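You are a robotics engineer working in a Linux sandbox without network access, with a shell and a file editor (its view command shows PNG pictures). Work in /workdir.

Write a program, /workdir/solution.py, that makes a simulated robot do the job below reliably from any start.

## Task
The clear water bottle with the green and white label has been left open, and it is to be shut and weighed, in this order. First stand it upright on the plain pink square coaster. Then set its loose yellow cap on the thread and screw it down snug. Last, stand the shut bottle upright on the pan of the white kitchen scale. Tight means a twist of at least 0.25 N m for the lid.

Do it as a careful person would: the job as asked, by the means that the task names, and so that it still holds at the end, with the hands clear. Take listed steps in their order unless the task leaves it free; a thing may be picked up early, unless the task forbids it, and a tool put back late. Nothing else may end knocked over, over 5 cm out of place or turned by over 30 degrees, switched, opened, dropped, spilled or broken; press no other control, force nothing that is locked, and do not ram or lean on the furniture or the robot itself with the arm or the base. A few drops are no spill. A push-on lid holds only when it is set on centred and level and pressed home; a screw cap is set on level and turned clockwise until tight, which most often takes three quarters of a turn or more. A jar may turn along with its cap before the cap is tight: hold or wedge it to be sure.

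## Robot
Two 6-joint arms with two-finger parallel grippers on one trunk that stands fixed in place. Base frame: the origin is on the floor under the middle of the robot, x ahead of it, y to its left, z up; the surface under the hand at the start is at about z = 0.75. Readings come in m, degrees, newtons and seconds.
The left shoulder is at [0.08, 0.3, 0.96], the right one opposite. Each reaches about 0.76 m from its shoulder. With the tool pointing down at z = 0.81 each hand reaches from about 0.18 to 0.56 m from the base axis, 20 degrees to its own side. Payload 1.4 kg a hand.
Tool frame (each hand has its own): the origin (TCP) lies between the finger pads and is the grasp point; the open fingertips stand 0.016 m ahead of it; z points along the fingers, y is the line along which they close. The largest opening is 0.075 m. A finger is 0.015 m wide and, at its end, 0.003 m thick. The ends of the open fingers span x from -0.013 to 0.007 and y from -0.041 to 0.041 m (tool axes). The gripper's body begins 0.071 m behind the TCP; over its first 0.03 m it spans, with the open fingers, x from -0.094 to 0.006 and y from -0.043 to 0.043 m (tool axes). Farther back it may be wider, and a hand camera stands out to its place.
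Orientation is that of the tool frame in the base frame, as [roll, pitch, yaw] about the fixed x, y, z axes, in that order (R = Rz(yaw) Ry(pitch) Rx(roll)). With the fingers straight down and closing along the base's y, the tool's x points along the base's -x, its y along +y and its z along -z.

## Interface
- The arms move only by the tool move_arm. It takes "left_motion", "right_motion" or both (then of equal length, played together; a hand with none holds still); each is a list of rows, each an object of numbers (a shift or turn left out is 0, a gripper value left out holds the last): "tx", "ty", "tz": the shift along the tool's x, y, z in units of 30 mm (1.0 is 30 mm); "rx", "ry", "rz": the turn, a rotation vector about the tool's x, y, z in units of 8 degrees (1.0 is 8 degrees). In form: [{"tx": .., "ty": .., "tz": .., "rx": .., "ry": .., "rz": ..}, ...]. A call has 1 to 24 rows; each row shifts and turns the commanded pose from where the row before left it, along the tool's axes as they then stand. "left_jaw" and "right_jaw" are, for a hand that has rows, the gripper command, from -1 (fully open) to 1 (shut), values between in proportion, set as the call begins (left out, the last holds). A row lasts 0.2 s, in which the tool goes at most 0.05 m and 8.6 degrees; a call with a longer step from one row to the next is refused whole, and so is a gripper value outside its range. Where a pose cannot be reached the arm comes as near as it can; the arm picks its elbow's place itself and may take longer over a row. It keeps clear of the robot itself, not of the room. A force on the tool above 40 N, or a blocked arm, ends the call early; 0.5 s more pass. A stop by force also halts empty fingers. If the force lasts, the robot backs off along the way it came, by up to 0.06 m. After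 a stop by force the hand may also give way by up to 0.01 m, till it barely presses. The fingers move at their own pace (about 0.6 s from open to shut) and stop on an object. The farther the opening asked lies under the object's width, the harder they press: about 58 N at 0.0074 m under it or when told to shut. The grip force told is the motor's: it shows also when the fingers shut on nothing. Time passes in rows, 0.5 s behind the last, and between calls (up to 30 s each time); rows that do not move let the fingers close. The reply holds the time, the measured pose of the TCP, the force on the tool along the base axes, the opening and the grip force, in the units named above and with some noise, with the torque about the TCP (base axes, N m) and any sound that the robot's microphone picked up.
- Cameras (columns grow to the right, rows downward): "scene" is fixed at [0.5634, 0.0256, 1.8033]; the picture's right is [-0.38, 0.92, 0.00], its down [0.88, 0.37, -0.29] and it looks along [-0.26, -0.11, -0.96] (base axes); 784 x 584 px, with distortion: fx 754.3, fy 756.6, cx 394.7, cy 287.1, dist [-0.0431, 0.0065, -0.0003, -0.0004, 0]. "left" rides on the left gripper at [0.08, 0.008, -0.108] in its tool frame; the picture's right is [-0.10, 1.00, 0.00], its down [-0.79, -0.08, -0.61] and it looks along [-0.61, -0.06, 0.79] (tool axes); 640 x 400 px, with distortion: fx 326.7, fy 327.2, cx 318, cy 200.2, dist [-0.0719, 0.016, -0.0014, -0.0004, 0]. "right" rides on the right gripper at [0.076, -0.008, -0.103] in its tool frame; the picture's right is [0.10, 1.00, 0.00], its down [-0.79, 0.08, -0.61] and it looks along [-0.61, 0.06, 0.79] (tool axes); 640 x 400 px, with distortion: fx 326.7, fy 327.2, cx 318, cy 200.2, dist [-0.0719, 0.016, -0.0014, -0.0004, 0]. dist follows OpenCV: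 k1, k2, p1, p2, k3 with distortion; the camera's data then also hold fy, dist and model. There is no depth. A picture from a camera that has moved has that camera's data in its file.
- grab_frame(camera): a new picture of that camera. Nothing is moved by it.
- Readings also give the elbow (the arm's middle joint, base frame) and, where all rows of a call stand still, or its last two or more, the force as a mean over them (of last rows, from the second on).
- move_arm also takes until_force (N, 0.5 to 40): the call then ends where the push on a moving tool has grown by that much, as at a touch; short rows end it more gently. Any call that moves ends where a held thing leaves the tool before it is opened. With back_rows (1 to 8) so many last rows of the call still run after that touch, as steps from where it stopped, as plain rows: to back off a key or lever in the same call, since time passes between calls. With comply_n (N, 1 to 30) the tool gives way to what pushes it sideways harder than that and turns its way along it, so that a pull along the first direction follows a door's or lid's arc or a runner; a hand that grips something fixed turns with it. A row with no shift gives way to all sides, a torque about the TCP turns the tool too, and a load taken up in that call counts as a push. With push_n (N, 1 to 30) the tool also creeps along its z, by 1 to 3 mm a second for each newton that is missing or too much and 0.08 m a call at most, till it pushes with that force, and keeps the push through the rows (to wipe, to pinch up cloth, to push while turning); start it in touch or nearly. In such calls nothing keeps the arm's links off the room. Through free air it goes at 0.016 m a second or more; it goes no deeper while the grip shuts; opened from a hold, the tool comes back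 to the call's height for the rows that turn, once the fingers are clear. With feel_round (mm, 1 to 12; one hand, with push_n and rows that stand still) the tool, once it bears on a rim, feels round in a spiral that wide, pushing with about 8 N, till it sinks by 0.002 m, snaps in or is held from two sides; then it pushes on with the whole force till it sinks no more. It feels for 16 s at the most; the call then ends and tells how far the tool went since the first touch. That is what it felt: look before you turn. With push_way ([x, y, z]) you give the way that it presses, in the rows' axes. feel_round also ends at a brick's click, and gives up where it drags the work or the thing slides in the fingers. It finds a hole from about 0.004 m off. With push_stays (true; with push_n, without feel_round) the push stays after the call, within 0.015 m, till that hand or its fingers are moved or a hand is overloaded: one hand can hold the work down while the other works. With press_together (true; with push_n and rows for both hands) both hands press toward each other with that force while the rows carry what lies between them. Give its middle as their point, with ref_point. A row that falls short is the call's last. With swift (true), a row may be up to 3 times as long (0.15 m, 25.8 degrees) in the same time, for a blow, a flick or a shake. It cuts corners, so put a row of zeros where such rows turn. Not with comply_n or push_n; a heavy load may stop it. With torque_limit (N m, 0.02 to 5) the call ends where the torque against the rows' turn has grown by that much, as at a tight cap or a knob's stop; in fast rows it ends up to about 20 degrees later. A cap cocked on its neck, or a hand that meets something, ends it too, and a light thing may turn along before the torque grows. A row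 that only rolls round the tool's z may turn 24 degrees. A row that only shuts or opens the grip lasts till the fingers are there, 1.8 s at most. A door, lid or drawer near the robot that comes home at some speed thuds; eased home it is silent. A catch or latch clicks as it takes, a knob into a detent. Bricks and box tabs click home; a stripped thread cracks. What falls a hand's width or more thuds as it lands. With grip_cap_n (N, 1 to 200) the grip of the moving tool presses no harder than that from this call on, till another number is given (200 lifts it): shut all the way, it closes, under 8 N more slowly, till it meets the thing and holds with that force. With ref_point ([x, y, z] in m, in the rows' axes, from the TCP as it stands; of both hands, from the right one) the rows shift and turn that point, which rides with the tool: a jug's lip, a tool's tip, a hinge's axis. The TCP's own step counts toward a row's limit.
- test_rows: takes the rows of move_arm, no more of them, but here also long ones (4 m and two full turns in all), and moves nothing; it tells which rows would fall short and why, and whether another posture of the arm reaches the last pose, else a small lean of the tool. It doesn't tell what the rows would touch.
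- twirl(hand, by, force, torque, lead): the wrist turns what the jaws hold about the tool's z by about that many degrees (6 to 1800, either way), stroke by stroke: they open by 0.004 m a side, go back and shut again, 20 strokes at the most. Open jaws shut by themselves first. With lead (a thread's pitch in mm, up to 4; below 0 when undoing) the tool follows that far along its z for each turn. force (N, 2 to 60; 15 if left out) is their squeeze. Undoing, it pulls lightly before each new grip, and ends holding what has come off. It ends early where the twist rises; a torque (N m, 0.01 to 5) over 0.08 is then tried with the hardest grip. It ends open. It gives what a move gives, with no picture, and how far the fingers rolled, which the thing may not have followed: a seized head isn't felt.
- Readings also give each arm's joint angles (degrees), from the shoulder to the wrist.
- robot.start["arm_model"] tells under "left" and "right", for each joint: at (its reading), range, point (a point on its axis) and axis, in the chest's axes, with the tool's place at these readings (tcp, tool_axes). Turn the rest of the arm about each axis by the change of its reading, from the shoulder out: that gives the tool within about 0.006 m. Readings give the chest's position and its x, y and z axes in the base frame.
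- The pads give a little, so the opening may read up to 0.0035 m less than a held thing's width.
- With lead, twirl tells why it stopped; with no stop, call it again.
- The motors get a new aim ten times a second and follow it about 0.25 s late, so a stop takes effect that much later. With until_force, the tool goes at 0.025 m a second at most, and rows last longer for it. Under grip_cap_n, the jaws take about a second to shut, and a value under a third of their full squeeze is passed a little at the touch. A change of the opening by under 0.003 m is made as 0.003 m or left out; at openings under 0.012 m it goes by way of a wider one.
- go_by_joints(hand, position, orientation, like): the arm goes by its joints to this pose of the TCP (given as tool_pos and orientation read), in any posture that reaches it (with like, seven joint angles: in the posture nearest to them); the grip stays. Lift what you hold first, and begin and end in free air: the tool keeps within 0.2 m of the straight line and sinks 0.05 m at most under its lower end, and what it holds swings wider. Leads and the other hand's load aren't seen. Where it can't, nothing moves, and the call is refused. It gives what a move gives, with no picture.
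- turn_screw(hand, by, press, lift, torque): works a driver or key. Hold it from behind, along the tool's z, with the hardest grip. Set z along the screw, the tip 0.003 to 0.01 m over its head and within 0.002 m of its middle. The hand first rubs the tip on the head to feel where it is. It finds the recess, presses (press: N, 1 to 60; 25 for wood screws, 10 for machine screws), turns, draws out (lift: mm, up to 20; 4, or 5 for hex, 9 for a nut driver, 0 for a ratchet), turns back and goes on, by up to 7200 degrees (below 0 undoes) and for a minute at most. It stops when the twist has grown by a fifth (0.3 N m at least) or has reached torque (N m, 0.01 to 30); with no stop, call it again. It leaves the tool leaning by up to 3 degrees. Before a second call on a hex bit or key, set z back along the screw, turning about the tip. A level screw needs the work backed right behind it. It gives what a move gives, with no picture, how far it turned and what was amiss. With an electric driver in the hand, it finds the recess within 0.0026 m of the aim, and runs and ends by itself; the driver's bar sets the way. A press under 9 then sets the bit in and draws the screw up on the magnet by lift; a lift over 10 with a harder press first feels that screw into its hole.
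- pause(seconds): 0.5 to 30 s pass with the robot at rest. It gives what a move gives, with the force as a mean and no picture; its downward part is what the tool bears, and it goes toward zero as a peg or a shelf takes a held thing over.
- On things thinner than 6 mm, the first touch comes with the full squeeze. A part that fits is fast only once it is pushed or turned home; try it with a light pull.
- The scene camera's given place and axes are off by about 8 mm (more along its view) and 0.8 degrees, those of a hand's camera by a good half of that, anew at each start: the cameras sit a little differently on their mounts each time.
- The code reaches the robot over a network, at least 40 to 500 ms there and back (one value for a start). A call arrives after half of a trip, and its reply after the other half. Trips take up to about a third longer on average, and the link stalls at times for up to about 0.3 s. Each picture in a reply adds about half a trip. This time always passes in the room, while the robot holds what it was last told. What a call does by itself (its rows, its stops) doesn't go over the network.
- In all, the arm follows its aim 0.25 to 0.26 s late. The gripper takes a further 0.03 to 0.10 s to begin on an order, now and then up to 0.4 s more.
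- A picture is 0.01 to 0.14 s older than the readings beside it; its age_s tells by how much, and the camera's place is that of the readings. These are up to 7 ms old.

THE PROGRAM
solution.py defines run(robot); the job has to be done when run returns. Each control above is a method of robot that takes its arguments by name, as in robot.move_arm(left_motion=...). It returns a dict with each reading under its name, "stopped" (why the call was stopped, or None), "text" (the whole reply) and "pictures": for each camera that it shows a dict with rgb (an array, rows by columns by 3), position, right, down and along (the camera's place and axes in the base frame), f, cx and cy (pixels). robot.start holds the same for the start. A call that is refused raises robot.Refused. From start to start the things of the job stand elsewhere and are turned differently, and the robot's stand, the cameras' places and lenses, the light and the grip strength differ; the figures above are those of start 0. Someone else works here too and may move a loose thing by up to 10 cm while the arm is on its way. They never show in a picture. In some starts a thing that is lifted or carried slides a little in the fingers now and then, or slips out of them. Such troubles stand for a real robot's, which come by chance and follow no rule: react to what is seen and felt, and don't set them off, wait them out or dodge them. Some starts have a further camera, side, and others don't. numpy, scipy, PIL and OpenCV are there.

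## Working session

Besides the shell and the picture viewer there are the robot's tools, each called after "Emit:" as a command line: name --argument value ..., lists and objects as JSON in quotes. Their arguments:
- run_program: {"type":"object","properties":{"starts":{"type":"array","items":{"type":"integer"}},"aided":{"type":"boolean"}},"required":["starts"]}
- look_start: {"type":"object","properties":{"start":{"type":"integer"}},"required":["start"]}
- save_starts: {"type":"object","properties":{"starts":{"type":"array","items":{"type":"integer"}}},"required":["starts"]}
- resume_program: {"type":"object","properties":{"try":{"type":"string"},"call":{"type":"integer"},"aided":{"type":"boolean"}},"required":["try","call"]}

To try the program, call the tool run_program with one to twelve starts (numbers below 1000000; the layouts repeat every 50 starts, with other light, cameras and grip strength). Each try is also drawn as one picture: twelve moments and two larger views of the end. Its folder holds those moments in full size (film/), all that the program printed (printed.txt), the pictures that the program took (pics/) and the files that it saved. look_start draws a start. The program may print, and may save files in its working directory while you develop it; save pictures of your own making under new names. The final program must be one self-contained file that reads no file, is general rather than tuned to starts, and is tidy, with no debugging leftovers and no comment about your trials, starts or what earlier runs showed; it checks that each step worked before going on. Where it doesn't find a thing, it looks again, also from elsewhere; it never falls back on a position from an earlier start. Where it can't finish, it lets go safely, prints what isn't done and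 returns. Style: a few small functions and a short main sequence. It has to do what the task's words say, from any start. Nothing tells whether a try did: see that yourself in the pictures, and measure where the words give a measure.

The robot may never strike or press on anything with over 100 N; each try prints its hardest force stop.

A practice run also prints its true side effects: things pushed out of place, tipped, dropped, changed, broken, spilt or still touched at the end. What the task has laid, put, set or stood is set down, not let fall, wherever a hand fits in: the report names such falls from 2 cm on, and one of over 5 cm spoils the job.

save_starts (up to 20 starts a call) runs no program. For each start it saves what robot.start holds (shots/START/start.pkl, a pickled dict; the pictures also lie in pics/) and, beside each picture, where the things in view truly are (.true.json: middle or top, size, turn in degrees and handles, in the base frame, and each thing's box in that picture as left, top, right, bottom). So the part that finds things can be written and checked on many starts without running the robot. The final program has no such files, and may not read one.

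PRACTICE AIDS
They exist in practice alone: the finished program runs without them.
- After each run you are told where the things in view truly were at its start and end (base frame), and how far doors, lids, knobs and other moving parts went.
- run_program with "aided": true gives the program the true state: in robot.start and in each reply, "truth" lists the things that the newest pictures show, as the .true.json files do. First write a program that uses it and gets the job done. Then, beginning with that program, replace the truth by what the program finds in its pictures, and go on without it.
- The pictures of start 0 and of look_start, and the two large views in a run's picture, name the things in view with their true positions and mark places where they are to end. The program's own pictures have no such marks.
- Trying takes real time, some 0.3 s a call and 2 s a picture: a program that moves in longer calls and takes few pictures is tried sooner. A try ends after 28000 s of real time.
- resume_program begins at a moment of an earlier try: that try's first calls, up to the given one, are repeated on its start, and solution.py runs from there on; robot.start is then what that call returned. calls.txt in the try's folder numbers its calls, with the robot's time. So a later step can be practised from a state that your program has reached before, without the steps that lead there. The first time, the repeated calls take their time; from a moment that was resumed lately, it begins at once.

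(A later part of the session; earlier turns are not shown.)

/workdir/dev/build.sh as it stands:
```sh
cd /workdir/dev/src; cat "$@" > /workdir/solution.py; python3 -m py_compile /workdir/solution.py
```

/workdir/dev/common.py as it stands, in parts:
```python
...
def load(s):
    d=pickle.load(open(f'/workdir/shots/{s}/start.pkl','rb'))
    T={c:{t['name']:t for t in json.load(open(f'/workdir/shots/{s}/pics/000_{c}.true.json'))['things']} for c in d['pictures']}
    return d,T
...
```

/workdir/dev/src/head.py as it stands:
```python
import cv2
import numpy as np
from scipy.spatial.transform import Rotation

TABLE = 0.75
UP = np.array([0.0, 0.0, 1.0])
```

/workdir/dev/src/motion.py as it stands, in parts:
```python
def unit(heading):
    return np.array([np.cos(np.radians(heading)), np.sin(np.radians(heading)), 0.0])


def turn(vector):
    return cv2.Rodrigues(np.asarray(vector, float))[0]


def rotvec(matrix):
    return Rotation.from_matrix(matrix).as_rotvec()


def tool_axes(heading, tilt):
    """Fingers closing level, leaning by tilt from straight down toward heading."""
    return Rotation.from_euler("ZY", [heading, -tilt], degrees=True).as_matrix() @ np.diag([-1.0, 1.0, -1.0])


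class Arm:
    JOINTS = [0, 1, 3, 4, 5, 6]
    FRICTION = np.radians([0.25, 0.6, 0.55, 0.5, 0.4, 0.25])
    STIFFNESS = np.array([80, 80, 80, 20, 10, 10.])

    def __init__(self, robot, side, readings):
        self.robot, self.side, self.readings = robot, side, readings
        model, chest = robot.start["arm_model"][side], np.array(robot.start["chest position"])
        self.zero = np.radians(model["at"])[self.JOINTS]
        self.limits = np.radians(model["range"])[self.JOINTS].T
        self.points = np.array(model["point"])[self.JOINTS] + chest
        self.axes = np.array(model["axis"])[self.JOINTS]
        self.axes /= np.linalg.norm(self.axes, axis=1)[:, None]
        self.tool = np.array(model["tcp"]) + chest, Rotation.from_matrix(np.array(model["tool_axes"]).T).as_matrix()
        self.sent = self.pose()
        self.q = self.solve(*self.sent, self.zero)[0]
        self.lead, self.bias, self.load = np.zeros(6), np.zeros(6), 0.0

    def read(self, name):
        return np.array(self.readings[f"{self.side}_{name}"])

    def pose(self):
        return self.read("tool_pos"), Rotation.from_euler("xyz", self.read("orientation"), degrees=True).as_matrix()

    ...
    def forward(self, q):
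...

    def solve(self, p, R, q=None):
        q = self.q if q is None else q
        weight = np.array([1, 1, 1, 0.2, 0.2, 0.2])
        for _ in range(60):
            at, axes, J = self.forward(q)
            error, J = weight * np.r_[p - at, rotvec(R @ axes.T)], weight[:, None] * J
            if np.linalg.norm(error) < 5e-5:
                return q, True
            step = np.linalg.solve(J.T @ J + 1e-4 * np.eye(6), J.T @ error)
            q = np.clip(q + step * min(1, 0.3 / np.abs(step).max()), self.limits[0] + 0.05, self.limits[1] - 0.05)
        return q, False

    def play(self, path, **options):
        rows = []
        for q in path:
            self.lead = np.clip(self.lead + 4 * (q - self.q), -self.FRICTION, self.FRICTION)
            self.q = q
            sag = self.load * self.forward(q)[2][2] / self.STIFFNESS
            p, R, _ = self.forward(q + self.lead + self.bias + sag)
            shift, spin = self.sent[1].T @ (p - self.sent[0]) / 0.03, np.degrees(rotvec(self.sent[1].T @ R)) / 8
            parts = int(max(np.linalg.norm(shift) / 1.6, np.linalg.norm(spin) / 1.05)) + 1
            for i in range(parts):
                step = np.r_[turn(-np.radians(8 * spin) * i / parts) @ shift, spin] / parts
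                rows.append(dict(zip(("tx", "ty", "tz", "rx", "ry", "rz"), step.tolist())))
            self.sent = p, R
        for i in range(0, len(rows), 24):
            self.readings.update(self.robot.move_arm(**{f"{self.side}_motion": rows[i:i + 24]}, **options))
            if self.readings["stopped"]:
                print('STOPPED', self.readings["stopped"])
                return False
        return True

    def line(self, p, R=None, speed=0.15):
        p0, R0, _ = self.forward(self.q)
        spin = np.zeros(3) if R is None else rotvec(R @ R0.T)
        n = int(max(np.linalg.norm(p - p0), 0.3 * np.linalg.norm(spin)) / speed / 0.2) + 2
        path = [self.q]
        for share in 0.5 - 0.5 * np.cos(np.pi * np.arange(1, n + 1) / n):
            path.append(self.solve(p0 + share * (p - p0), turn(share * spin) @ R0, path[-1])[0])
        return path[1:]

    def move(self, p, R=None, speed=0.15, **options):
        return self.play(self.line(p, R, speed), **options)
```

Emit:
run_program --starts '[2,3,6,8,13,16,19,22,25,27,32,37]' --aided true

```text
start 2: the program ran to its end; ended at 46 s after 24 calls; force stops 0; side effects: none; picture: runs/012_start2/film.png
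truly, at the start (base frame, m): water bottle middle [0.651, -0.064, 0.856], turned 46.0 degrees; pink pulp coaster middle [0.439, 0.159, 0.751], turned -25.0 degrees; kitchen scale pan top [0.548, -0.304, 0.768], turned -90.0 degrees; kitchen scale tare button middle [0.444, -0.359, 0.769], slid to -0.0 (shut 0.0, open 0.002); kitchen scale middle [0.53, -0.304, 0.759], turned -90.0 degrees; lid middle [0.53, 0.166, 0.756], turned -90.0 degrees; pink cards in an open sleeve middle [0.47, -0.5, 0.751], turned -90.0 degrees; right bench drawer middle [0.578, -0.314, 0.63], slid to 0.0 (shut 0.0, open 0.36); middle bench drawer middle [0.578, 0.301, 0.63], slid to 0.0 (shut 0.0, open 0.36); rough cream art board middle [0.705, 0.31, 0.751], turned -88.0 degrees; sponge middle [0.7, 0.165, 0.766]; blank art board middle [0.71, 0.46, 0.751], turned -92.0 degrees; blue wave gift box lid middle [0.69, -0.54, 0.779], turned -88.0 degrees; blue wave gift box middle [0.69, -0.54, 0.77], turned -88.0 degrees
truly, at the end (base frame, m): water bottle middle [0.651, -0.064, 0.856], turned 46.0 degrees; pink pulp coaster middle [0.439, 0.159, 0.751], turned -25.0 degrees; kitchen scale pan top [0.548, -0.304, 0.768], turned -90.0 degrees; lid middle [0.53, 0.166, 0.756], turned -90.0 degrees; pink cards in an open sleeve middle [0.47, -0.5, 0.751], turned -90.0 degrees; kitchen scale tare button middle [0.444, -0.359, 0.769], slid to -0.0 (shut 0.0, open 0.002); kitchen scale middle [0.53, -0.304, 0.759], turned -90.0 degrees
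truly, parts that move: kitchen scale tare button slides from 0 (shut) to 2 (open) mm: -0 at the start, -0 to -0 on the way, -0 at the end; right bench drawer slides from 0 (shut) to 360 (open) mm: 0 at the start, 0 to 0 on the way, 0 at the end; middle bench drawer slides from 0 (shut) to 360 (open) mm: 0 at the start, 0 to 0 on the way, 0 at the end
0.14 True

start 3: the program ran to its end; ended at 51 s after 28 calls; force stops 0; side effects: none; picture: runs/012_start3/film.png
truly, at the start (base frame, m): water bottle middle [0.576, 0.016, 0.856], turned -63.0 degrees; pink pulp coaster middle [0.39, 0.151, 0.751], turned -106.0 degrees; kitchen scale pan top [0.498, -0.182, 0.768], turned -90.0 degrees; kitchen scale tare button middle [0.394, -0.237, 0.769], slid to -0.0 (shut 0.0, open 0.002); lid middle [0.48, 0.288, 0.756], turned -90.0 degrees; kitchen scale middle [0.48, -0.182, 0.759], turned -90.0 degrees; pink cards in an open sleeve middle [0.42, -0.55, 0.751], turned -90.0 degrees; middle bench drawer middle [0.528, 0.251, 0.63], slid to 0.0 (shut 0.0, open 0.36); right bench drawer middle [0.528, -0.364, 0.63], slid to 0.0 (shut 0.0, open 0.36); rough cream art board middle [0.655, 0.26, 0.751], turned -88.0 degrees; blank art board middle [0.66, 0.41, 0.751], turned -92.0 degrees; sponge middle [0.65, 0.115, 0.766]; blue wave gift box lid middle [0.64, -0.59, 0.779], turned -88.0 degrees; blank art board middle [0.66, 0.56, 0.751], turned -87.0 degrees; blue wave gift box middle [0.64, -0.59, 0.77], turned -88.0 degrees; dish of rice paste middle [0.83, 0.29, 0.761], turned -90.0 degrees
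truly, at the end (base frame, m): water bottle middle [0.576, 0.016, 0.856], turned -63.0 degrees; pink pulp coaster middle [0.39, 0.151, 0.751], turned -106.0 degrees; kitchen scale pan top [0.498, -0.182, 0.768], turned -90.0 degrees; sponge middle [0.65, 0.115, 0.766]; kitchen scale middle [0.48, -0.182, 0.759], turned -90.0 degrees; pink cards in an open sleeve middle [0.42, -0.55, 0.751], turned -90.0 degrees; rinsing bowl middle [0.83, 0.13, 0.784], turned -90.0 degrees; rough cream art board middle [0.655, 0.26, 0.751], turned -88.0 degrees; lid middle [0.48, 0.288, 0.756], turned -90.0 degrees; kitchen scale tare button middle [0.394, -0.237, 0.769], slid to -0.0 (shut 0.0, open 0.002); middle bench drawer middle [0.528, 0.251, 0.63], slid to 0.0 (shut 0.0, open 0.36); dish of rice paste middle [0.83, 0.29, 0.761], turned -90.0 degrees
truly, parts that move: kitchen scale tare button slides from 0 (shut) to 2 (open) mm: -0 at the start, -0 to -0 on the way, -0 at the end; middle bench drawer slides from 0 (shut) to 360 (open) mm: 0 at the start, 0 to 0 on the way, 0 at the end; right bench drawer slides from 0 (shut) to 360 (open) mm: 0 at the start, 0 to 0 on the way, 0 at the end
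0.14 True

start 6: the program ran to its end; ended at 37 s after 25 calls; force stops 0; side effects: none; picture: runs/012_start6/film.png
truly, at the start (base frame, m): water bottle middle [0.769, -0.032, 0.856], turned -60.0 degrees; pink pulp coaster middle [0.468, 0.124, 0.751], turned -138.0 degrees; kitchen scale pan top [0.554, -0.25, 0.768], turned -90.0 degrees; kitchen scale tare button middle [0.45, -0.305, 0.769], slid to -0.0 (shut 0.0, open 0.002); kitchen scale middle [0.536, -0.25, 0.759], turned -90.0 degrees; lid middle [0.536, 0.22, 0.756], turned -90.0 degrees; pink cards in an open sleeve middle [0.42, -0.5, 0.751], turned -90.0 degrees; right bench drawer middle [0.528, -0.314, 0.63], slid to 0.0 (shut 0.0, open 0.36); middle bench drawer middle [0.528, 0.301, 0.63], slid to 0.0 (shut 0.0, open 0.36); rough cream art board middle [0.655, 0.31, 0.751], turned -88.0 degrees; sponge middle [0.65, 0.165, 0.766]; blank art board middle [0.66, 0.46, 0.751], turned -92.0 degrees; blue wave gift box lid middle [0.64, -0.54, 0.779], turned -88.0 degrees; blue wave gift box middle [0.64, -0.54, 0.77], turned -88.0 degrees; blank art board middle [0.66, 0.61, 0.751], turned -87.0 degrees
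truly, at the end (base frame, m): water bottle middle [0.769, -0.032, 0.856], turned -60.0 degrees; pink pulp coaster middle [0.468, 0.124, 0.751], turned -138.0 degrees; kitchen scale pan top [0.554, -0.25, 0.768], turned -90.0 degrees; pink cards in an open sleeve middle [0.42, -0.5, 0.751], turned -90.0 degrees; lid middle [0.536, 0.22, 0.756], turned -90.0 degrees; kitchen scale tare button middle [0.45, -0.305, 0.769], slid to -0.0 (shut 0.0, open 0.002); sponge middle [0.65, 0.165, 0.766]; rough cream art board middle [0.655, 0.31, 0.751], turned -88.0 degrees; middle bench drawer middle [0.528, 0.301, 0.63], slid to 0.0 (shut 0.0, open 0.36); blue wave gift box lid middle [0.64, -0.54, 0.779], turned -88.0 degrees
truly, parts that move: kitchen scale tare button slides from 0 (shut) to 2 (open) mm: -0 at the start, -0 to -0 on the way, -0 at the end; right bench drawer slides from 0 (shut) to 360 (open) mm: 0 at the start, 0 to 0 on the way, 0 at the end; middle bench drawer slides from 0 (shut) to 360 (open) mm: 0 at the start, 0 to 0 on the way, 0 at the end; sealer arm turns from -28 (shut) to 0 (open) degrees: -28 at the start, -28 to -28 on the way, -28 at the end
0.14 True

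start 8: the program ran to its end; ended at 40 s after 28 calls; force stops 0; side effects: none; picture: runs/012_start8/film.png
truly, at the start (base frame, m): water bottle middle [0.487, 0.069, 0.856], turned 58.0 degrees; pink pulp coaster middle [0.472, 0.192, 0.751], turned 105.0 degrees; kitchen scale pan top [0.498, -0.143, 0.768], turned -90.0 degrees; kitchen scale tare button middle [0.394, -0.198, 0.769], slid to -0.0 (shut 0.0, open 0.002); lid middle [0.48, 0.327, 0.756], turned -90.0 degrees; kitchen scale middle [0.48, -0.143, 0.759], turned -90.0 degrees; pink cards in an open sleeve middle [0.42, -0.5, 0.751], turned -90.0 degrees; rough cream art board middle [0.655, 0.31, 0.751], turned -88.0 degrees; sponge middle [0.65, 0.165, 0.766]; blank art board middle [0.66, 0.46, 0.751], turned -92.0 degrees; blue wave gift box lid middle [0.64, -0.54, 0.779], turned -88.0 degrees; blue wave gift box middle [0.64, -0.54, 0.77], turned -88.0 degrees; blank art board middle [0.66, 0.61, 0.751], turned -87.0 degrees
truly, at the end (base frame, m): water bottle middle [0.487, 0.069, 0.856], turned 58.0 degrees; pink pulp coaster middle [0.472, 0.192, 0.751], turned 105.0 degrees; kitchen scale pan top [0.498, -0.143, 0.768], turned -90.0 degrees; sponge middle [0.65, 0.165, 0.766]; pink cards in an open sleeve middle [0.42, -0.5, 0.751], turned -90.0 degrees; kitchen scale middle [0.48, -0.143, 0.759], turned -90.0 degrees; lid middle [0.48, 0.327, 0.756], turned -90.0 degrees; kitchen scale tare button middle [0.394, -0.198, 0.769], slid to -0.0 (shut 0.0, open 0.002); rough cream art board middle [0.655, 0.31, 0.751], turned -88.0 degrees; rinsing bowl middle [0.83, 0.18, 0.784], turned -90.0 degrees; middle bench drawer middle [0.528, 0.301, 0.63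], slid to 0.0 (shut 0.0, open 0.36); blue wave gift box lid middle [0.64, -0.54, 0.779], turned -88.0 degrees
truly, parts that move: kitchen scale tare button slides from 0 (shut) to 2 (open) mm: -0 at the start, -0 to -0 on the way, -0 at the end; right bench drawer slides from 0 (shut) to 360 (open) mm: 0 at the start, 0 to 0 on the way, 0 at the end; middle bench drawer slides from 0 (shut) to 360 (open) mm: 0 at the start, 0 to 0 on the way, 0 at the end
0.14 True

start 13: the program ran to its end; ended at 38 s after 28 calls; force stops 0; side effects: none; picture: runs/012_start13/film.png
truly, at the start (base frame, m): water bottle middle [0.464, -0.01, 0.856], turned -56.0 degrees; pink pulp coaster middle [0.342, -0.055, 0.751], turned 149.0 degrees; kitchen scale pan top [0.4, -0.3, 0.768], turned -90.0 degrees; kitchen scale middle [0.382, -0.3, 0.759], turned -90.0 degrees; kitchen scale tare button middle [0.296, -0.355, 0.769], slid to -0.0 (shut 0.0, open 0.002); lid middle [0.382, 0.17, 0.756], turned -90.0 degrees; rough cream art board middle [0.605, 0.26, 0.751], turned -88.0 degrees; middle bench drawer middle [0.478, 0.251, 0.63], slid to 0.0 (shut 0.0, open 0.36); blank art board middle [0.61, 0.41, 0.751], turned -92.0 degrees; right bench drawer middle [0.478, -0.364, 0.63], slid to 0.0 (shut 0.0, open 0.36); pink cards in an open sleeve middle [0.37, -0.55, 0.751], turned -90.0 degrees; sponge middle [0.6, 0.115, 0.766]; blue wave gift box lid middle [0.59, -0.59, 0.779], turned -88.0 degrees; blank art board middle [0.61, 0.56, 0.751], turned -87.0 degrees; blue wave gift box middle [0.59, -0.59, 0.77], turned -88.0 degrees; dish of rice paste middle [0.78, 0.29, 0.761], turned -90.0 degrees
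truly, at the end (base frame, m): water bottle middle [0.464, -0.01, 0.856], turned -56.0 degrees; pink pulp coaster middle [0.342, -0.055, 0.751], turned 149.0 degrees; kitchen scale pan top [0.4, -0.3, 0.768], turned -90.0 degrees; sponge middle [0.6, 0.115, 0.766]; kitchen scale tare button middle [0.296, -0.355, 0.769], slid to -0.0 (shut 0.0, open 0.002); pink cards in an open sleeve middle [0.37, -0.55, 0.751], turned -90.0 degrees; lid middle [0.382, 0.17, 0.756], turned -90.0 degrees; kitchen scale middle [0.382, -0.3, 0.759], turned -90.0 degrees; rough cream art board middle [0.605, 0.26, 0.751], turned -88.0 degrees; rinsing bowl middle [0.78, 0.13, 0.784], turned -90.0 degrees; blue wave gift box lid middle [0.59, -0.59, 0.779], turned -88.0 degrees; blue wave gift box middle [0.59, -0.59, 0.77], turned -88.0 degrees; middle bench drawer middle [0.478, 0.251, 0.63], slid to 0.0 (shut 0.0, open 0.36)
truly, parts that move: kitchen scale tare button slides from 0 (shut) to 2 (open) mm: -0 at the start, -0 to -0 on the way, -0 at the end; middle bench drawer slides from 0 (shut) to 360 (open) mm: 0 at the start, 0 to 0 on the way, 0 at the end; right bench drawer slides from 0 (shut) to 360 (open) mm: 0 at the start, 0 to 0 on the way, 0 at the end
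0.14 True

start 16: the program ran to its end; ended at 39 s after 28 calls; force stops 0; side effects: none; picture: runs/012_start16/film.png
truly, at the start (base frame, m): water bottle middle [0.48, -0.028, 0.856], turned -74.0 degrees; pink pulp coaster middle [0.382, 0.178, 0.751], turned -161.0 degrees; kitchen scale pan top [0.463, -0.2, 0.768], turned -90.0 degrees; kitchen scale tare button middle [0.359, -0.255, 0.769], slid to -0.0 (shut 0.0, open 0.002); lid middle [0.445, 0.27, 0.756], turned -90.0 degrees; kitchen scale middle [0.445, -0.2, 0.759], turned -90.0 degrees; pink cards in an open sleeve middle [0.42, -0.45, 0.751], turned -90.0 degrees; right bench drawer middle [0.528, -0.264, 0.63], slid to 0.0 (shut 0.0, open 0.36); middle bench drawer middle [0.528, 0.351, 0.63], slid to 0.0 (shut 0.0, open 0.36); sponge middle [0.65, 0.215, 0.766]; rough cream art board middle [0.655, 0.36, 0.751], turned -88.0 degrees; blue wave gift box lid middle [0.64, -0.49, 0.779], turned -88.0 degrees; blue wave gift box middle [0.64, -0.49, 0.77], turned -88.0 degrees; blank art board middle [0.66, 0.51, 0.751], turned -92.0 degrees
truly, at the end (base frame, m): water bottle middle [0.48, -0.028, 0.856], turned -74.0 degrees; pink pulp coaster middle [0.382, 0.178, 0.751], turned -161.0 degrees; kitchen scale pan top [0.463, -0.2, 0.768], turned -90.0 degrees; kitchen scale middle [0.445, -0.2, 0.759], turned -90.0 degrees; pink cards in an open sleeve middle [0.42, -0.45, 0.751], turned -90.0 degrees; kitchen scale tare button middle [0.359, -0.255, 0.769], slid to -0.0 (shut 0.0, open 0.002); sponge middle [0.65, 0.215, 0.766]; lid middle [0.445, 0.27, 0.756], turned -90.0 degrees; right bench drawer middle [0.528, -0.264, 0.63], slid to 0.0 (shut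 0.0, open 0.36); blue wave gift box lid middle [0.64, -0.49, 0.779], turned -88.0 degrees
truly, parts that move: kitchen scale tare button slides from 0 (shut) to 2 (open) mm: -0 at the start, -0 to -0 on the way, -0 at the end; right bench drawer slides from 0 (shut) to 360 (open) mm: 0 at the start, 0 to 0 on the way, 0 at the end; middle bench drawer slides from 0 (shut) to 360 (open) mm: 0 at the start, 0 to 0 on the way, 0 at the end
0.14 True

start 19: the program ran to its end; ended at 41 s after 28 calls; force stops 0; side effects: none; picture: runs/012_start19/film.png
truly, at the start (base frame, m): water bottle middle [0.451, -0.022, 0.856], turned -49.0 degrees; pink pulp coaster middle [0.365, 0.203, 0.751], turned -157.0 degrees; kitchen scale pan top [0.498, -0.221, 0.768], turned -90.0 degrees; kitchen scale tare button middle [0.394, -0.276, 0.769], slid to -0.0 (shut 0.0, open 0.002); lid middle [0.48, 0.249, 0.756], turned -90.0 degrees; kitchen scale middle [0.48, -0.221, 0.759], turned -90.0 degrees; pink cards in an open sleeve middle [0.42, -0.55, 0.751], turned -90.0 degrees; middle bench drawer middle [0.528, 0.251, 0.63], slid to 0.0 (shut 0.0, open 0.36); rough cream art board middle [0.655, 0.26, 0.751], turned -88.0 degrees; right bench drawer middle [0.528, -0.364, 0.63], slid to 0.0 (shut 0.0, open 0.36); blank art board middle [0.66, 0.41, 0.751], turned -92.0 degrees; sponge middle [0.65, 0.115, 0.766]; blue wave gift box lid middle [0.64, -0.59, 0.779], turned -88.0 degrees; blank art board middle [0.66, 0.56, 0.751], turned -87.0 degrees; blue wave gift box middle [0.64, -0.59, 0.77], turned -88.0 degrees
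truly, at the end (base frame, m): water bottle middle [0.451, -0.022, 0.856], turned -49.0 degrees; pink pulp coaster middle [0.365, 0.203, 0.751], turned -157.0 degrees; kitchen scale pan top [0.498, -0.221, 0.768], turned -90.0 degrees; kitchen scale middle [0.48, -0.221, 0.759], turned -90.0 degrees; pink cards in an open sleeve middle [0.42, -0.55, 0.751], turned -90.0 degrees; sponge middle [0.65, 0.115, 0.766]; kitchen scale tare button middle [0.394, -0.276, 0.769], slid to -0.0 (shut 0.0, open 0.002); lid middle [0.48, 0.249, 0.756], turned -90.0 degrees; rough cream art board middle [0.655, 0.26, 0.751], turned -88.0 degrees
truly, parts that move: kitchen scale tare button slides from 0 (shut) to 2 (open) mm: -0 at the start, -0 to -0 on the way, -0 at the end; middle bench drawer slides from 0 (shut) to 360 (open) mm: 0 at the start, 0 to 0 on the way, 0 at the end; right bench drawer slides from 0 (shut) to 360 (open) mm: 0 at the start, 0 to 0 on the way, 0 at the end
0.12000000000000001 True

start 22: the program ran to its end; ended at 42 s after 27 calls; force stops 0; side effects: none; picture: runs/012_start22/film.png
truly, at the start (base frame, m): water bottle middle [0.579, 0.092, 0.856], turned -179.0 degrees; pink pulp coaster middle [0.41, 0.302, 0.751], turned 74.0 degrees; kitchen scale pan top [0.548, -0.132, 0.768], turned -90.0 degrees; kitchen scale tare button middle [0.444, -0.187, 0.769], slid to -0.0 (shut 0.0, open 0.002); lid middle [0.53, 0.338, 0.756], turned -90.0 degrees; pink cards in an open sleeve middle [0.47, -0.5, 0.751], turned -90.0 degrees; kitchen scale middle [0.53, -0.132, 0.759], turned -90.0 degrees; right bench drawer middle [0.578, -0.314, 0.63], slid to 0.0 (shut 0.0, open 0.36); middle bench drawer middle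 [0.578, 0.301, 0.63], slid to 0.0 (shut 0.0, open 0.36); rough cream art board middle [0.705, 0.31, 0.751], turned -88.0 degrees; sponge middle [0.7, 0.165, 0.766]; blank art board middle [0.71, 0.46, 0.751], turned -92.0 degrees; blue wave gift box lid middle [0.69, -0.54, 0.779], turned -88.0 degrees; blue wave gift box middle [0.69, -0.54, 0.77], turned -88.0 degrees
truly, at the end (base frame, m): water bottle middle [0.579, 0.092, 0.856], turned -179.0 degrees; pink pulp coaster middle [0.41, 0.302, 0.751], turned 74.0 degrees; kitchen scale pan top [0.548, -0.132, 0.768], turned -90.0 degrees; sponge middle [0.7, 0.165, 0.766]; kitchen scale middle [0.53, -0.132, 0.759], turned -90.0 degrees; pink cards in an open sleeve middle [0.47, -0.5, 0.751], turned -90.0 degrees; lid middle [0.53, 0.338, 0.756], turned -90.0 degrees; rough cream art board middle [0.705, 0.31, 0.751], turned -88.0 degrees; kitchen scale tare button middle [0.444, -0.187, 0.769], slid to -0.0 (shut 0.0, open 0.002); rinsing bowl middle [0.88, 0.18, 0.784], turned -90.0 degrees; middle bench drawer middle [0.578, 0.301, 0.63], slid to 0.0 (shut 0.0, open 0.36)
truly, parts that move: kitchen scale tare button slides from 0 (shut) to 2 (open) mm: -0 at the start, -0 to -0 on the way, -0 at the end; right bench drawer slides from 0 (shut) to 360 (open) mm: 0 at the start, 0 to 0 on the way, 0 at the end; middle bench drawer slides from 0 (shut) to 360 (open) mm: 0 at the start, 0 to 0 on the way, 0 at the end
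0.14 True

start 25: the program ran to its end; ended at 36 s after 25 calls; force stops 1, the hardest at 53 N; side effects: none; picture: runs/012_start25/film.png
truly, at the start (base frame, m): water bottle middle [0.589, -0.084, 0.856], turned 62.0 degrees; pink pulp coaster middle [0.546, 0.12, 0.751], turned -135.0 degrees; kitchen scale pan top [0.592, -0.25, 0.768], turned -90.0 degrees; kitchen scale tare button middle [0.488, -0.305, 0.769], slid to -0.0 (shut 0.0, open 0.002); kitchen scale middle [0.574, -0.25, 0.759], turned -90.0 degrees; lid middle [0.574, 0.22, 0.756], turned -90.0 degrees; pink cards in an open sleeve middle [0.47, -0.5, 0.751], turned -90.0 degrees; right bench drawer middle [0.578, -0.314, 0.63], slid to 0.0 (shut 0.0, open 0.36); middle bench drawer middle [0.578, 0.301, 0.63], slid to 0.0 (shut 0.0, open 0.36); rough cream art board middle [0.705, 0.31, 0.751], turned -88.0 degrees; sponge middle [0.7, 0.165, 0.766]; blank art board middle [0.71, 0.46, 0.751], turned -92.0 degrees; blue wave gift box lid middle [0.69, -0.54, 0.779], turned -88.0 degrees; blue wave gift box middle [0.69, -0.54, 0.77], turned -88.0 degrees
truly, at the end (base frame, m): water bottle middle [0.589, -0.084, 0.856], turned 62.0 degrees; pink pulp coaster middle [0.546, 0.12, 0.751], turned -135.0 degrees; kitchen scale pan top [0.592, -0.25, 0.768], turned -90.0 degrees; lid middle [0.574, 0.22, 0.756], turned -90.0 degrees; middle bench drawer middle [0.578, 0.301, 0.63], slid to 0.0 (shut 0.0, open 0.36); sponge middle [0.7, 0.165, 0.766]; rough cream art board middle [0.705, 0.31, 0.751], turned -88.0 degrees; blank art board middle [0.71, 0.46, 0.751], turned -92.0 degrees; pink cards in an open sleeve middle [0.47, -0.5, 0.751], turned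 -90.0 degrees; kitchen scale tare button middle [0.488, -0.305, 0.769], slid to -0.0 (shut 0.0, open 0.002); rinsing bowl middle [0.88, 0.18, 0.784], turned -90.0 degrees; dish of rice paste middle [0.88, 0.34, 0.761], turned -90.0 degrees; blank art board middle [0.71, 0.61, 0.751], turned -87.0 degrees
truly, parts that move: kitchen scale tare button slides from 0 (shut) to 2 (open) mm: -0 at the start, -0 to -0 on the way, -0 at the end; right bench drawer slides from 0 (shut) to 360 (open) mm: 0 at the start, 0 to 0 on the way, 0 at the end; middle bench drawer slides from 0 (shut) to 360 (open) mm: 0 at the start, 0 to 0 on the way, 0 at the end
0.14 True
STOPPED stopped in row 13 (left hand): the force on the tool passed its limit at 53 N (the readings are from after the stop); the commanded pose is now the measured one

start 27: the program ran to its end; ended at 38 s after 25 calls; force stops 0; side effects: none; picture: runs/012_start27/film.png
truly, at the start (base frame, m): water bottle middle [0.695, 0.004, 0.856], turned 146.0 degrees; pink pulp coaster middle [0.379, 0.275, 0.751], turned -112.0 degrees; kitchen scale pan top [0.498, -0.109, 0.768], turned -90.0 degrees; lid middle [0.48, 0.361, 0.756], turned -90.0 degrees; kitchen scale tare button middle [0.394, -0.164, 0.769], slid to -0.0 (shut 0.0, open 0.002); pink cards in an open sleeve middle [0.42, -0.5, 0.751], turned -90.0 degrees; kitchen scale middle [0.48, -0.109, 0.759], turned -90.0 degrees; rough cream art board middle [0.655, 0.31, 0.751], turned -88.0 degrees; sponge middle [0.65, 0.165, 0.766]; blank art board middle [0.66, 0.46, 0.751], turned -92.0 degrees; blue wave gift box lid middle [0.64, -0.54, 0.779], turned -88.0 degrees; blue wave gift box middle [0.64, -0.54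, 0.77], turned -88.0 degrees; blank art board middle [0.66, 0.61, 0.751], turned -87.0 degrees
truly, at the end (base frame, m): water bottle middle [0.695, 0.004, 0.856], turned 146.0 degrees; pink pulp coaster middle [0.379, 0.275, 0.751], turned -112.0 degrees; kitchen scale pan top [0.498, -0.109, 0.768], turned -90.0 degrees; pink cards in an open sleeve middle [0.42, -0.5, 0.751], turned -90.0 degrees; lid middle [0.48, 0.361, 0.756], turned -90.0 degrees
truly, parts that move: kitchen scale tare button slides from 0 (shut) to 2 (open) mm: -0 at the start, -0 to -0 on the way, -0 at the end; right bench drawer slides from 0 (shut) to 360 (open) mm: 0 at the start, 0 to 0 on the way, 0 at the end; middle bench drawer slides from 0 (shut) to 360 (open) mm: 0 at the start, 0 to 0 on the way, 0 at the end
0.14 True

start 32: the program ran to its end; ended at 42 s after 24 calls; force stops 0; side effects: none; picture: runs/012_start32/film.png
truly, at the start (base frame, m): water bottle middle [0.607, -0.215, 0.856], turned 168.0 degrees; pink pulp coaster middle [0.471, -0.142, 0.751], turned -130.0 degrees; kitchen scale pan top [0.548, -0.371, 0.768], turned -90.0 degrees; kitchen scale tare button middle [0.444, -0.426, 0.769], slid to -0.0 (shut 0.0, open 0.002); kitchen scale middle [0.53, -0.371, 0.759], turned -90.0 degrees; lid middle [0.53, 0.099, 0.756], turned -90.0 degrees; pink cards in an open sleeve middle [0.47, -0.55, 0.751], turned -90.0 degrees; middle bench drawer middle [0.578, 0.251, 0.63], slid to 0.0 (shut 0.0, open 0.36); right bench drawer middle [0.578, -0.364, 0.63], slid to 0.0 (shut 0.0, open 0.36); rough cream art board middle [0.705, 0.26, 0.751], turned -88.0 degrees; blank art board middle [0.71, 0.41, 0.751], turned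 -92.0 degrees; sponge middle [0.7, 0.115, 0.766]; blue wave gift box lid middle [0.69, -0.59, 0.779], turned -88.0 degrees; blue wave gift box middle [0.69, -0.59, 0.77], turned -88.0 degrees; blank art board middle [0.71, 0.56, 0.751], turned -87.0 degrees
truly, at the end (base frame, m): water bottle middle [0.607, -0.215, 0.856], turned 168.0 degrees; pink pulp coaster middle [0.471, -0.142, 0.751], turned -130.0 degrees; kitchen scale pan top [0.548, -0.371, 0.768], turned -90.0 degrees; lid middle [0.53, 0.099, 0.756], turned -90.0 degrees; kitchen scale tare button middle [0.444, -0.426, 0.769], slid to -0.0 (shut 0.0, open 0.002); pink cards in an open sleeve middle [0.47, -0.55, 0.751], turned -90.0 degrees; sponge middle [0.7, 0.115, 0.766]; kitchen scale middle [0.53, -0.371, 0.759], turned -90.0 degrees
truly, parts that move: kitchen scale tare button slides from 0 (shut) to 2 (open) mm: -0 at the start, -0 to -0 on the way, -0 at the end; middle bench drawer slides from 0 (shut) to 360 (open) mm: 0 at the start, 0 to 0 on the way, 0 at the end; right bench drawer slides from 0 (shut) to 360 (open) mm: 0 at the start, 0 to 0 on the way, 0 at the end
0.14 True

start 37: the program ran to its end; ended at 41 s after 27 calls; force stops 0; side effects: none; picture: runs/012_start37/film.png
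truly, at the start (base frame, m): water bottle middle [0.457, 0.095, 0.856], turned -154.0 degrees; pink pulp coaster middle [0.332, 0.196, 0.751], turned 30.0 degrees; kitchen scale pan top [0.448, -0.075, 0.768], turned -90.0 degrees; lid middle [0.43, 0.395, 0.756], turned -90.0 degrees; pink cards in an open sleeve middle [0.37, -0.45, 0.751], turned -90.0 degrees; kitchen scale tare button middle [0.344, -0.13, 0.769], slid to -0.0 (shut 0.0, open 0.002); sponge middle [0.6, 0.215, 0.766]; rough cream art board middle [0.605, 0.36, 0.751], turned -88.0 degrees; kitchen scale middle [0.43, -0.075, 0.759], turned -90.0 degrees; blue wave gift box lid middle [0.59, -0.49, 0.779], turned -88.0 degrees; blue wave gift box middle [0.59, -0.49, 0.77], turned -88.0 degrees; blank art board middle [0.61, 0.51, 0.751], turned -92.0 degrees; rinsing bowl middle [0.78, 0.23, 0.784], turned -90.0 degrees; dish of rice paste middle [0.78, 0.39, 0.761], turned -90.0 degrees; blank art board middle [0.61, 0.66, 0.751], turned -87.0 degrees
truly, at the end (base frame, m): water bottle middle [0.457, 0.095, 0.856], turned -154.0 degrees; pink pulp coaster middle [0.332, 0.196, 0.751], turned 30.0 degrees; kitchen scale pan top [0.448, -0.075, 0.768], turned -90.0 degrees; kitchen scale middle [0.43, -0.075, 0.759], turned -90.0 degrees; sponge middle [0.6, 0.215, 0.766]; pink cards in an open sleeve middle [0.37, -0.45, 0.751], turned -90.0 degrees; kitchen scale tare button middle [0.344, -0.13, 0.769], slid to -0.0 (shut 0.0, open 0.002); lid middle [0.43, 0.395, 0.756], turned -90.0 degrees; rough cream art board middle [0.605, 0.36, 0.751], turned -88.0 degrees; blue wave gift box lid middle [0.59, -0.49, 0.779], turned -88.0 degrees; rinsing bowl middle [0.78, 0.23, 0.784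], turned -90.0 degrees; blue wave gift box middle [0.59, -0.49, 0.77], turned -88.0 degrees
truly, parts that move: kitchen scale tare button slides from 0 (shut) to 2 (open) mm: -0 at the start, -0 to -0 on the way, -0 at the end; right bench drawer slides from 0 (shut) to 360 (open) mm: 0 at the start, 0 to 0 on the way, 0 at the end; middle bench drawer slides from 0 (shut) to 360 (open) mm: 0 at the start, 0 to 0 on the way, 0 at the end
0.14 True
```

```bash
cd /workdir; python3 - <<E
import pickle,glob,numpy as np
np.set_printoptions(precision=2,suppress=True,linewidth=200)
D=pickle.load(open('runs/012_start25/data.pkl','rb'))
for l in D['log'][-6:]: print(l['side'],np.degrees(l['q']),np.degrees(l['qm']),l['F'],np.linalg.svd(l['J'])[1][-1].round(3))
E
cat runs/012_start25/calls.txt | tail -8
```

```text
right [-43.73   3.97  85.51  84.98  76.05 -68.05] [-43.73   4.43  85.06  85.14  75.87 -68.07] [ 0.2   0.4  -0.3   0.01 -0.01  0.01] 0.119
left [ 8.86 45.19 24.3  85.14 90.   -0.  ] [ 8.74 44.77 25.58 79.15 90.07 -0.22] [-1.3   0.7  -3.   -0.11 -0.74 -0.04] 0.021
left [ 8.86 29.99 94.35 25.66 90.   -0.  ] [ 8.93 30.58 94.18 25.43 90.51  0.2 ] [ 4.8  -1.5   0.6   0.03  0.04 -0.06] 0.13
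left [ 8.86 43.14 91.01 15.84 90.   -0.  ] [ 9.12 42.9  91.23 15.26 90.61  0.37] [-5.7   1.8   0.9  -0.02  0.07 -0.02] 0.126
left [ 8.86 53.66  7.94 85.14 90.   -0.  ] [ 8.85 53.28  6.79 84.32 90.35  0.21] [ 0.7  -1.   -0.5   0.03 -0.06  0.01] 0.012
left [ 13.66 115.14   4.86  85.14  84.5  -26.21] [ 10.73 115.14   4.86  85.14  90.64  -6.74] [ 0.9  -0.3   2.    0.08  0.1   0.03] 0.016
18 26.2 s move_arm
19 28.4 s move_arm
20 28.4 s grab_frame
21 29.8 s move_arm
22 29.9 s grab_frame
23 33.0 s move_arm
24 36.2 s move_arm
25 36.3 s grab_frame
```

View /workdir/runs/012_start25/film.png

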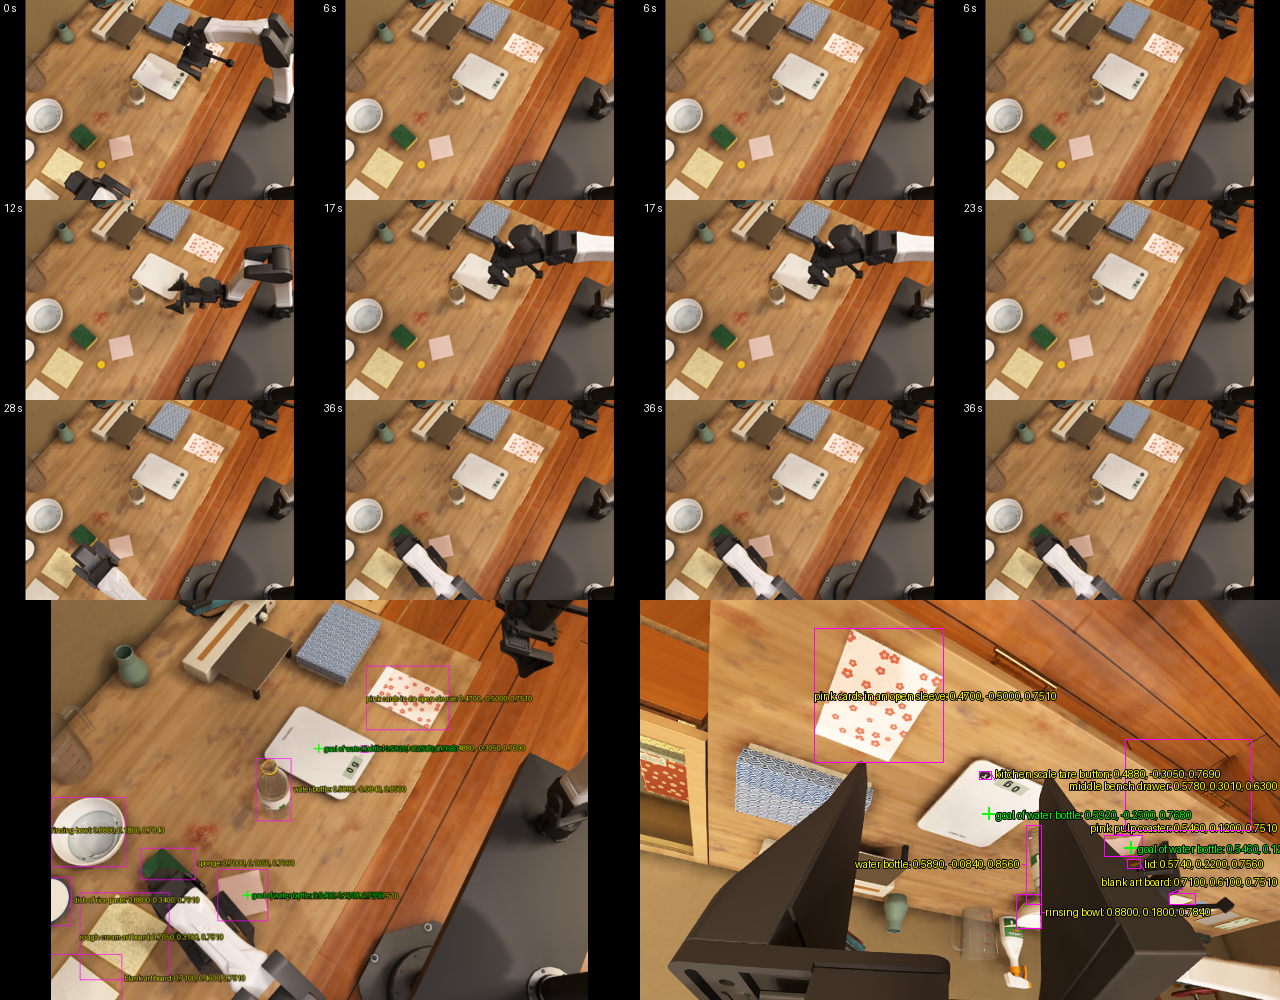

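```bash
cd /workdir/dev; python3 - <<'E'
s=open('src/motion.py').read()
a=s.index('    def solve(');b=s.index('    def play(')
s=s[:a]+'''    def solve(self, p, R, margin=0.0):
        """Joint angles for a pose, or None where it is out of reach."""
        q, weight = self.q, np.array([1, 1, 1, 0.2, 0.2, 0.2])
        for _ in range(40):
            at, axes, J = self.forward(q)
            error, J = weight * np.r_[p - at, rotvec(R @ axes.T)], weight[:, None] * J
            if np.linalg.norm(error) < 5e-5:
                inside = (q > self.limits[0] + margin * self.SPARE) & (q < self.limits[1] - margin * self.SPARE)
                return q if inside.all() else None
            step = np.linalg.solve(J.T @ J + 1e-4 * np.eye(6), J.T @ error)
            q = q + step * min(1, 0.4 / np.abs(step).max())
            q[2] = max(q[2], 0.05)
        return None

'''+s[b:]
s=s.replace('''        self.sent = self.pose()
        self.q = self.solve(*self.sent, self.zero)[0]
''','''        self.sent, self.q = self.pose(), self.zero
''').replace("    STIFFNESS =","    SPARE = np.radians([5, 5, 20, 5, 8, 5])\n    STIFFNESS =")
a=s.index('        path = [self.q]');b=s.index('    def move(')
s=s[:a]+'''        shares = 0.5 - 0.5 * np.cos(np.pi * np.arange(1, n + 1) / n)
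        path = [self.solve(p0 + share * (p - p0), turn(share * spin) @ R0) for share in shares]
        if path[-1] is None:
            raise RuntimeError('unreachable')
        if any(q is None for q in path):
            path = [self.q + share * (path[-1] - self.q) for share in shares]
        return path

'''+s[b:]
open('src/motion.py','w').write(s)
E
cat > src/exp1.py <<'E'
import pickle
np.set_printoptions(precision=2,suppress=True,linewidth=200)
def run(robot):
    rd=dict(robot.start);a=Arm(robot,'left',rd);rng=np.random.default_rng(0)
    p,R=np.array([.27,.5,1.04]),tool_axes(-25,15)
    rd.update(robot.go_by_joints(hand='left',position=p.tolist(),orientation=Rotation.from_matrix(R).as_euler('xyz',degrees=True).tolist()))
    print(rd['text'][:100],(a.pose()[0]-p)*1e3,np.degrees(rotvec(a.pose()[1]@R.T)))
    a.sent=p,R;a.q=a.solve(p,R)
    log=[]
    def rec():
        qm=a.solve(*a.pose());log.append(dict(q=a.q,qm=qm,qc=a.solve(*a.sent),J=a.forward(qm)[2],F=np.r_[a.read('wrist_force'),a.read('torque')]))
    p0=np.array([.47,.12,1.02]);R=tool_axes(-25,35)
    for i in range(12):
        a.move(p0+rng.uniform(-1,1,3)*[.04,.1,.02],tool_axes(-25+rng.uniform(-25,25),rng.uniform(33,50)));rec()
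    print('big',np.degrees([l['qm']-l['q'] for l in log]).mean(0),np.degrees([l['qm']-l['q'] for l in log]).std(0))
    W=a.FRICTION.copy()
    for name,ff,speed,off in [('ff1 v.05',1,.05,.015),('ff1 v.02',1,.02,.012),('ff0 v.05',0,.05,.02),('ff.6 v.05',.6,.05,.015),('ff1 v.1',1,.1,.03)]:
        a.FRICTION=W*ff;E=[];D=[]
        for i in range(7):
            g=p0+rng.normal(0,.002,3)
            up=a.line(g+off*(UP+.7*unit(65)),R,.08);q=a.q;a.q=up[-1];dn=a.line(g,R,speed);a.q=q
            a.play(up+dn);rec();P=a.pose()[0];E.append((P-g)*1e3)
            a.move(g-.009*UP,R,.015);D.append((a.pose()[0]-P)*1e3)
        print(name,'err',np.mean(E,0),np.std(E,0),'descent',np.mean(D,0),np.std(D,0))
    pickle.dump(log,open('log.pkl','wb'))
E
bash build.sh head.py motion.py exp1.py
```

```text
(no output)
```

Emit:
run_program --starts '[2,5]' --aided true

```text
start 2: the program ran to its end; ended at 173 s after 83 calls; force stops 0; side effects: none; picture: runs/013_start2/film.png
truly, at the start (base frame, m): water bottle middle [0.651, -0.064, 0.856], turned 46.0 degrees; pink pulp coaster middle [0.439, 0.159, 0.751], turned -25.0 degrees; kitchen scale pan top [0.548, -0.304, 0.768], turned -90.0 degrees; kitchen scale tare button middle [0.444, -0.359, 0.769], slid to -0.0 (shut 0.0, open 0.002); kitchen scale middle [0.53, -0.304, 0.759], turned -90.0 degrees; lid middle [0.53, 0.166, 0.756], turned -90.0 degrees; pink cards in an open sleeve middle [0.47, -0.5, 0.751], turned -90.0 degrees; right bench drawer middle [0.578, -0.314, 0.63], slid to 0.0 (shut 0.0, open 0.36); middle bench drawer middle [0.578, 0.301, 0.63], slid to 0.0 (shut 0.0, open 0.36); rough cream art board middle [0.705, 0.31, 0.751], turned -88.0 degrees; sponge middle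 [0.7, 0.165, 0.766]; blank art board middle [0.71, 0.46, 0.751], turned -92.0 degrees; blue wave gift box lid middle [0.69, -0.54, 0.779], turned -88.0 degrees; blue wave gift box middle [0.69, -0.54, 0.77], turned -88.0 degrees
truly, at the end (base frame, m): water bottle middle [0.651, -0.064, 0.856], turned 46.0 degrees; pink pulp coaster middle [0.439, 0.159, 0.751], turned -25.0 degrees; kitchen scale pan top [0.548, -0.304, 0.768], turned -90.0 degrees; kitchen scale tare button middle [0.444, -0.359, 0.769], slid to -0.0 (shut 0.0, open 0.002); kitchen scale middle [0.53, -0.304, 0.759], turned -90.0 degrees; pink cards in an open sleeve middle [0.47, -0.5, 0.751], turned -90.0 degrees; lid middle [0.53, 0.166, 0.756], turned -90.0 degrees; right bench drawer middle [0.578, -0.314, 0.63], slid to 0.0 (shut 0.0, open 0.36); sponge middle [0.7, 0.165, 0.766]; blue wave gift box lid middle [0.69, -0.54, 0.779], turned -88.0 degrees; blue wave gift box middle [0.69, -0.54, 0.77], turned -88.0 degrees; rough cream art board middle [0.705, 0.31, 0.751], turned -88.0 degrees; middle bench drawer middle [0.578, 0.301, 0.63], slid to 0.0 (shut 0.0, open 0.36)
truly, parts that move: kitchen scale tare button slides from 0 (shut) to 2 (open) mm: -0 at the start, -0 to -0 on the way, -0 at the end; right bench drawer slides from 0 (shut) to 360 (open) mm: 0 at the start, 0 to 0 on the way, 0 at the end; middle bench drawer slides from 0 (shut) to 360 (open) mm: 0 at the start, 0 to 0 on the way, 0 at the end
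time_s: 1.4
left_tool_pos: [0.2699, 0.5006, 1.0363]
left_orientation: [-179.8, 14.5, 155.2]
left_wri [-0.1  0.6 -3.7] [0.04 0.53 0.15]
big [ 0.04 -0.08  0.21  0.01  0.13 -0.02] [0.1  0.11 0.24 0.26 0.16 0.1 ]
ff1 v.05 err [-0.45  0.23 -1.31] [0.26 0.25 0.35] descent [-0.36 -0.43 -8.89] [0.32 0.37 0.42]
ff1 v.02 err [-0.66  1.07 -1.06] [0.41 0.25 0.83] descent [-0.07 -0.4  -9.07] [0.4  0.18 0.88]
ff0 v.05 err [-0.63  2.01 -1.39] [0.46 0.39 1.85] descent [ 0.03 -0.29 -9.66] [0.47 0.36 0.85]
ff.6 v.05 err [-1.25  1.76 -1.77] [0.4  0.36 1.27] descent [-0.04 -0.33 -9.56] [0.45 0.34 1.1 ]
ff1 v.1 err [-1.52  1.79 -4.08] [0.42 0.33 0.34] descent [-0.51 -0.26 -8.81] [0.57 0.28 0.33]

start 5: the program ran to its end; ended at 163 s after 83 calls; force stops 0; side effects: none; picture: runs/013_start5/film.png
truly, at the start (base frame, m): water bottle middle [0.558, -0.057, 0.856], turned 160.0 degrees; pink pulp coaster middle [0.464, 0.061, 0.751], turned 50.0 degrees; kitchen scale pan top [0.543, -0.25, 0.768], turned -90.0 degrees; kitchen scale tare button middle [0.439, -0.305, 0.769], slid to -0.0 (shut 0.0, open 0.002); kitchen scale middle [0.525, -0.25, 0.759], turned -90.0 degrees; lid middle [0.525, 0.22, 0.756], turned -90.0 degrees; pink cards in an open sleeve middle [0.42, -0.5, 0.751], turned -90.0 degrees; rough cream art board middle [0.655, 0.31, 0.751], turned -88.0 degrees; sponge middle [0.65, 0.165, 0.766]; blank art board middle [0.66, 0.46, 0.751], turned -92.0 degrees; blue wave gift box lid middle [0.64, -0.54, 0.779], turned -88.0 degrees; blue wave gift box middle [0.64, -0.54, 0.77], turned -88.0 degrees; blank art board middle [0.66, 0.61, 0.751], turned -87.0 degrees
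truly, at the end (base frame, m): water bottle middle [0.558, -0.057, 0.856], turned 160.0 degrees; pink pulp coaster middle [0.464, 0.061, 0.751], turned 50.0 degrees; kitchen scale pan top [0.543, -0.25, 0.768], turned -90.0 degrees; kitchen scale tare button middle [0.439, -0.305, 0.769], slid to -0.0 (shut 0.0, open 0.002); kitchen scale middle [0.525, -0.25, 0.759], turned -90.0 degrees; pink cards in an open sleeve middle [0.42, -0.5, 0.751], turned -90.0 degrees; lid middle [0.525, 0.22, 0.756], turned -90.0 degrees; sponge middle [0.65, 0.165, 0.766]; blue wave gift box lid middle [0.64, -0.54, 0.779], turned -88.0 degrees; blue wave gift box middle [0.64, -0.54, 0.77], turned -88.0 degrees; rough cream art board middle [0.655, 0.31, 0.751], turned -88.0 degrees; rinsing bowl middle [0.83, 0.18, 0.784], turned -90.0 degrees
truly, parts that move: kitchen scale tare button slides from 0 (shut) to 2 (open) mm: -0 at the start, -0 to -0 on the way, -0 at the end
time_s: 1.5
left_tool_pos: [0.2707, 0.5004, 1.0359]
left_orientation: [-179.5, 14.6, 155.0]
left_wri [ 0.7  0.4 -4.1] [-0.27  0.57 -0.13]
big [ 0.03 -0.06  0.24 -0.09  0.01 -0.01] [0.18 0.2  0.23 0.2  0.23 0.21]
ff1 v.05 err [-0.35  0.3  -1.04] [0.27 0.76 0.89] descent [-0.24 -0.03 -9.01] [0.37 0.45 0.53]
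ff1 v.02 err [-0.48  1.33 -1.14] [0.42 0.54 1.  ] descent [-0.64 -0.41 -9.31] [0.59 0.62 0.74]
ff0 v.05 err [-0.36  2.07 -1.88] [0.47 0.42 2.37] descent [-0.07 -0.33 -9.53] [0.26 0.55 0.91]
ff.6 v.05 err [-1.15  2.14 -2.51] [0.44 0.78 0.77] descent [-0.13 -0.19 -9.74] [0.61 0.69 0.97]
ff1 v.1 err [-1.81  2.12 -3.82] [0.51 0.81 0.94] descent [-0.3   0.11 -8.91] [0.61 0.4  1.02]
```

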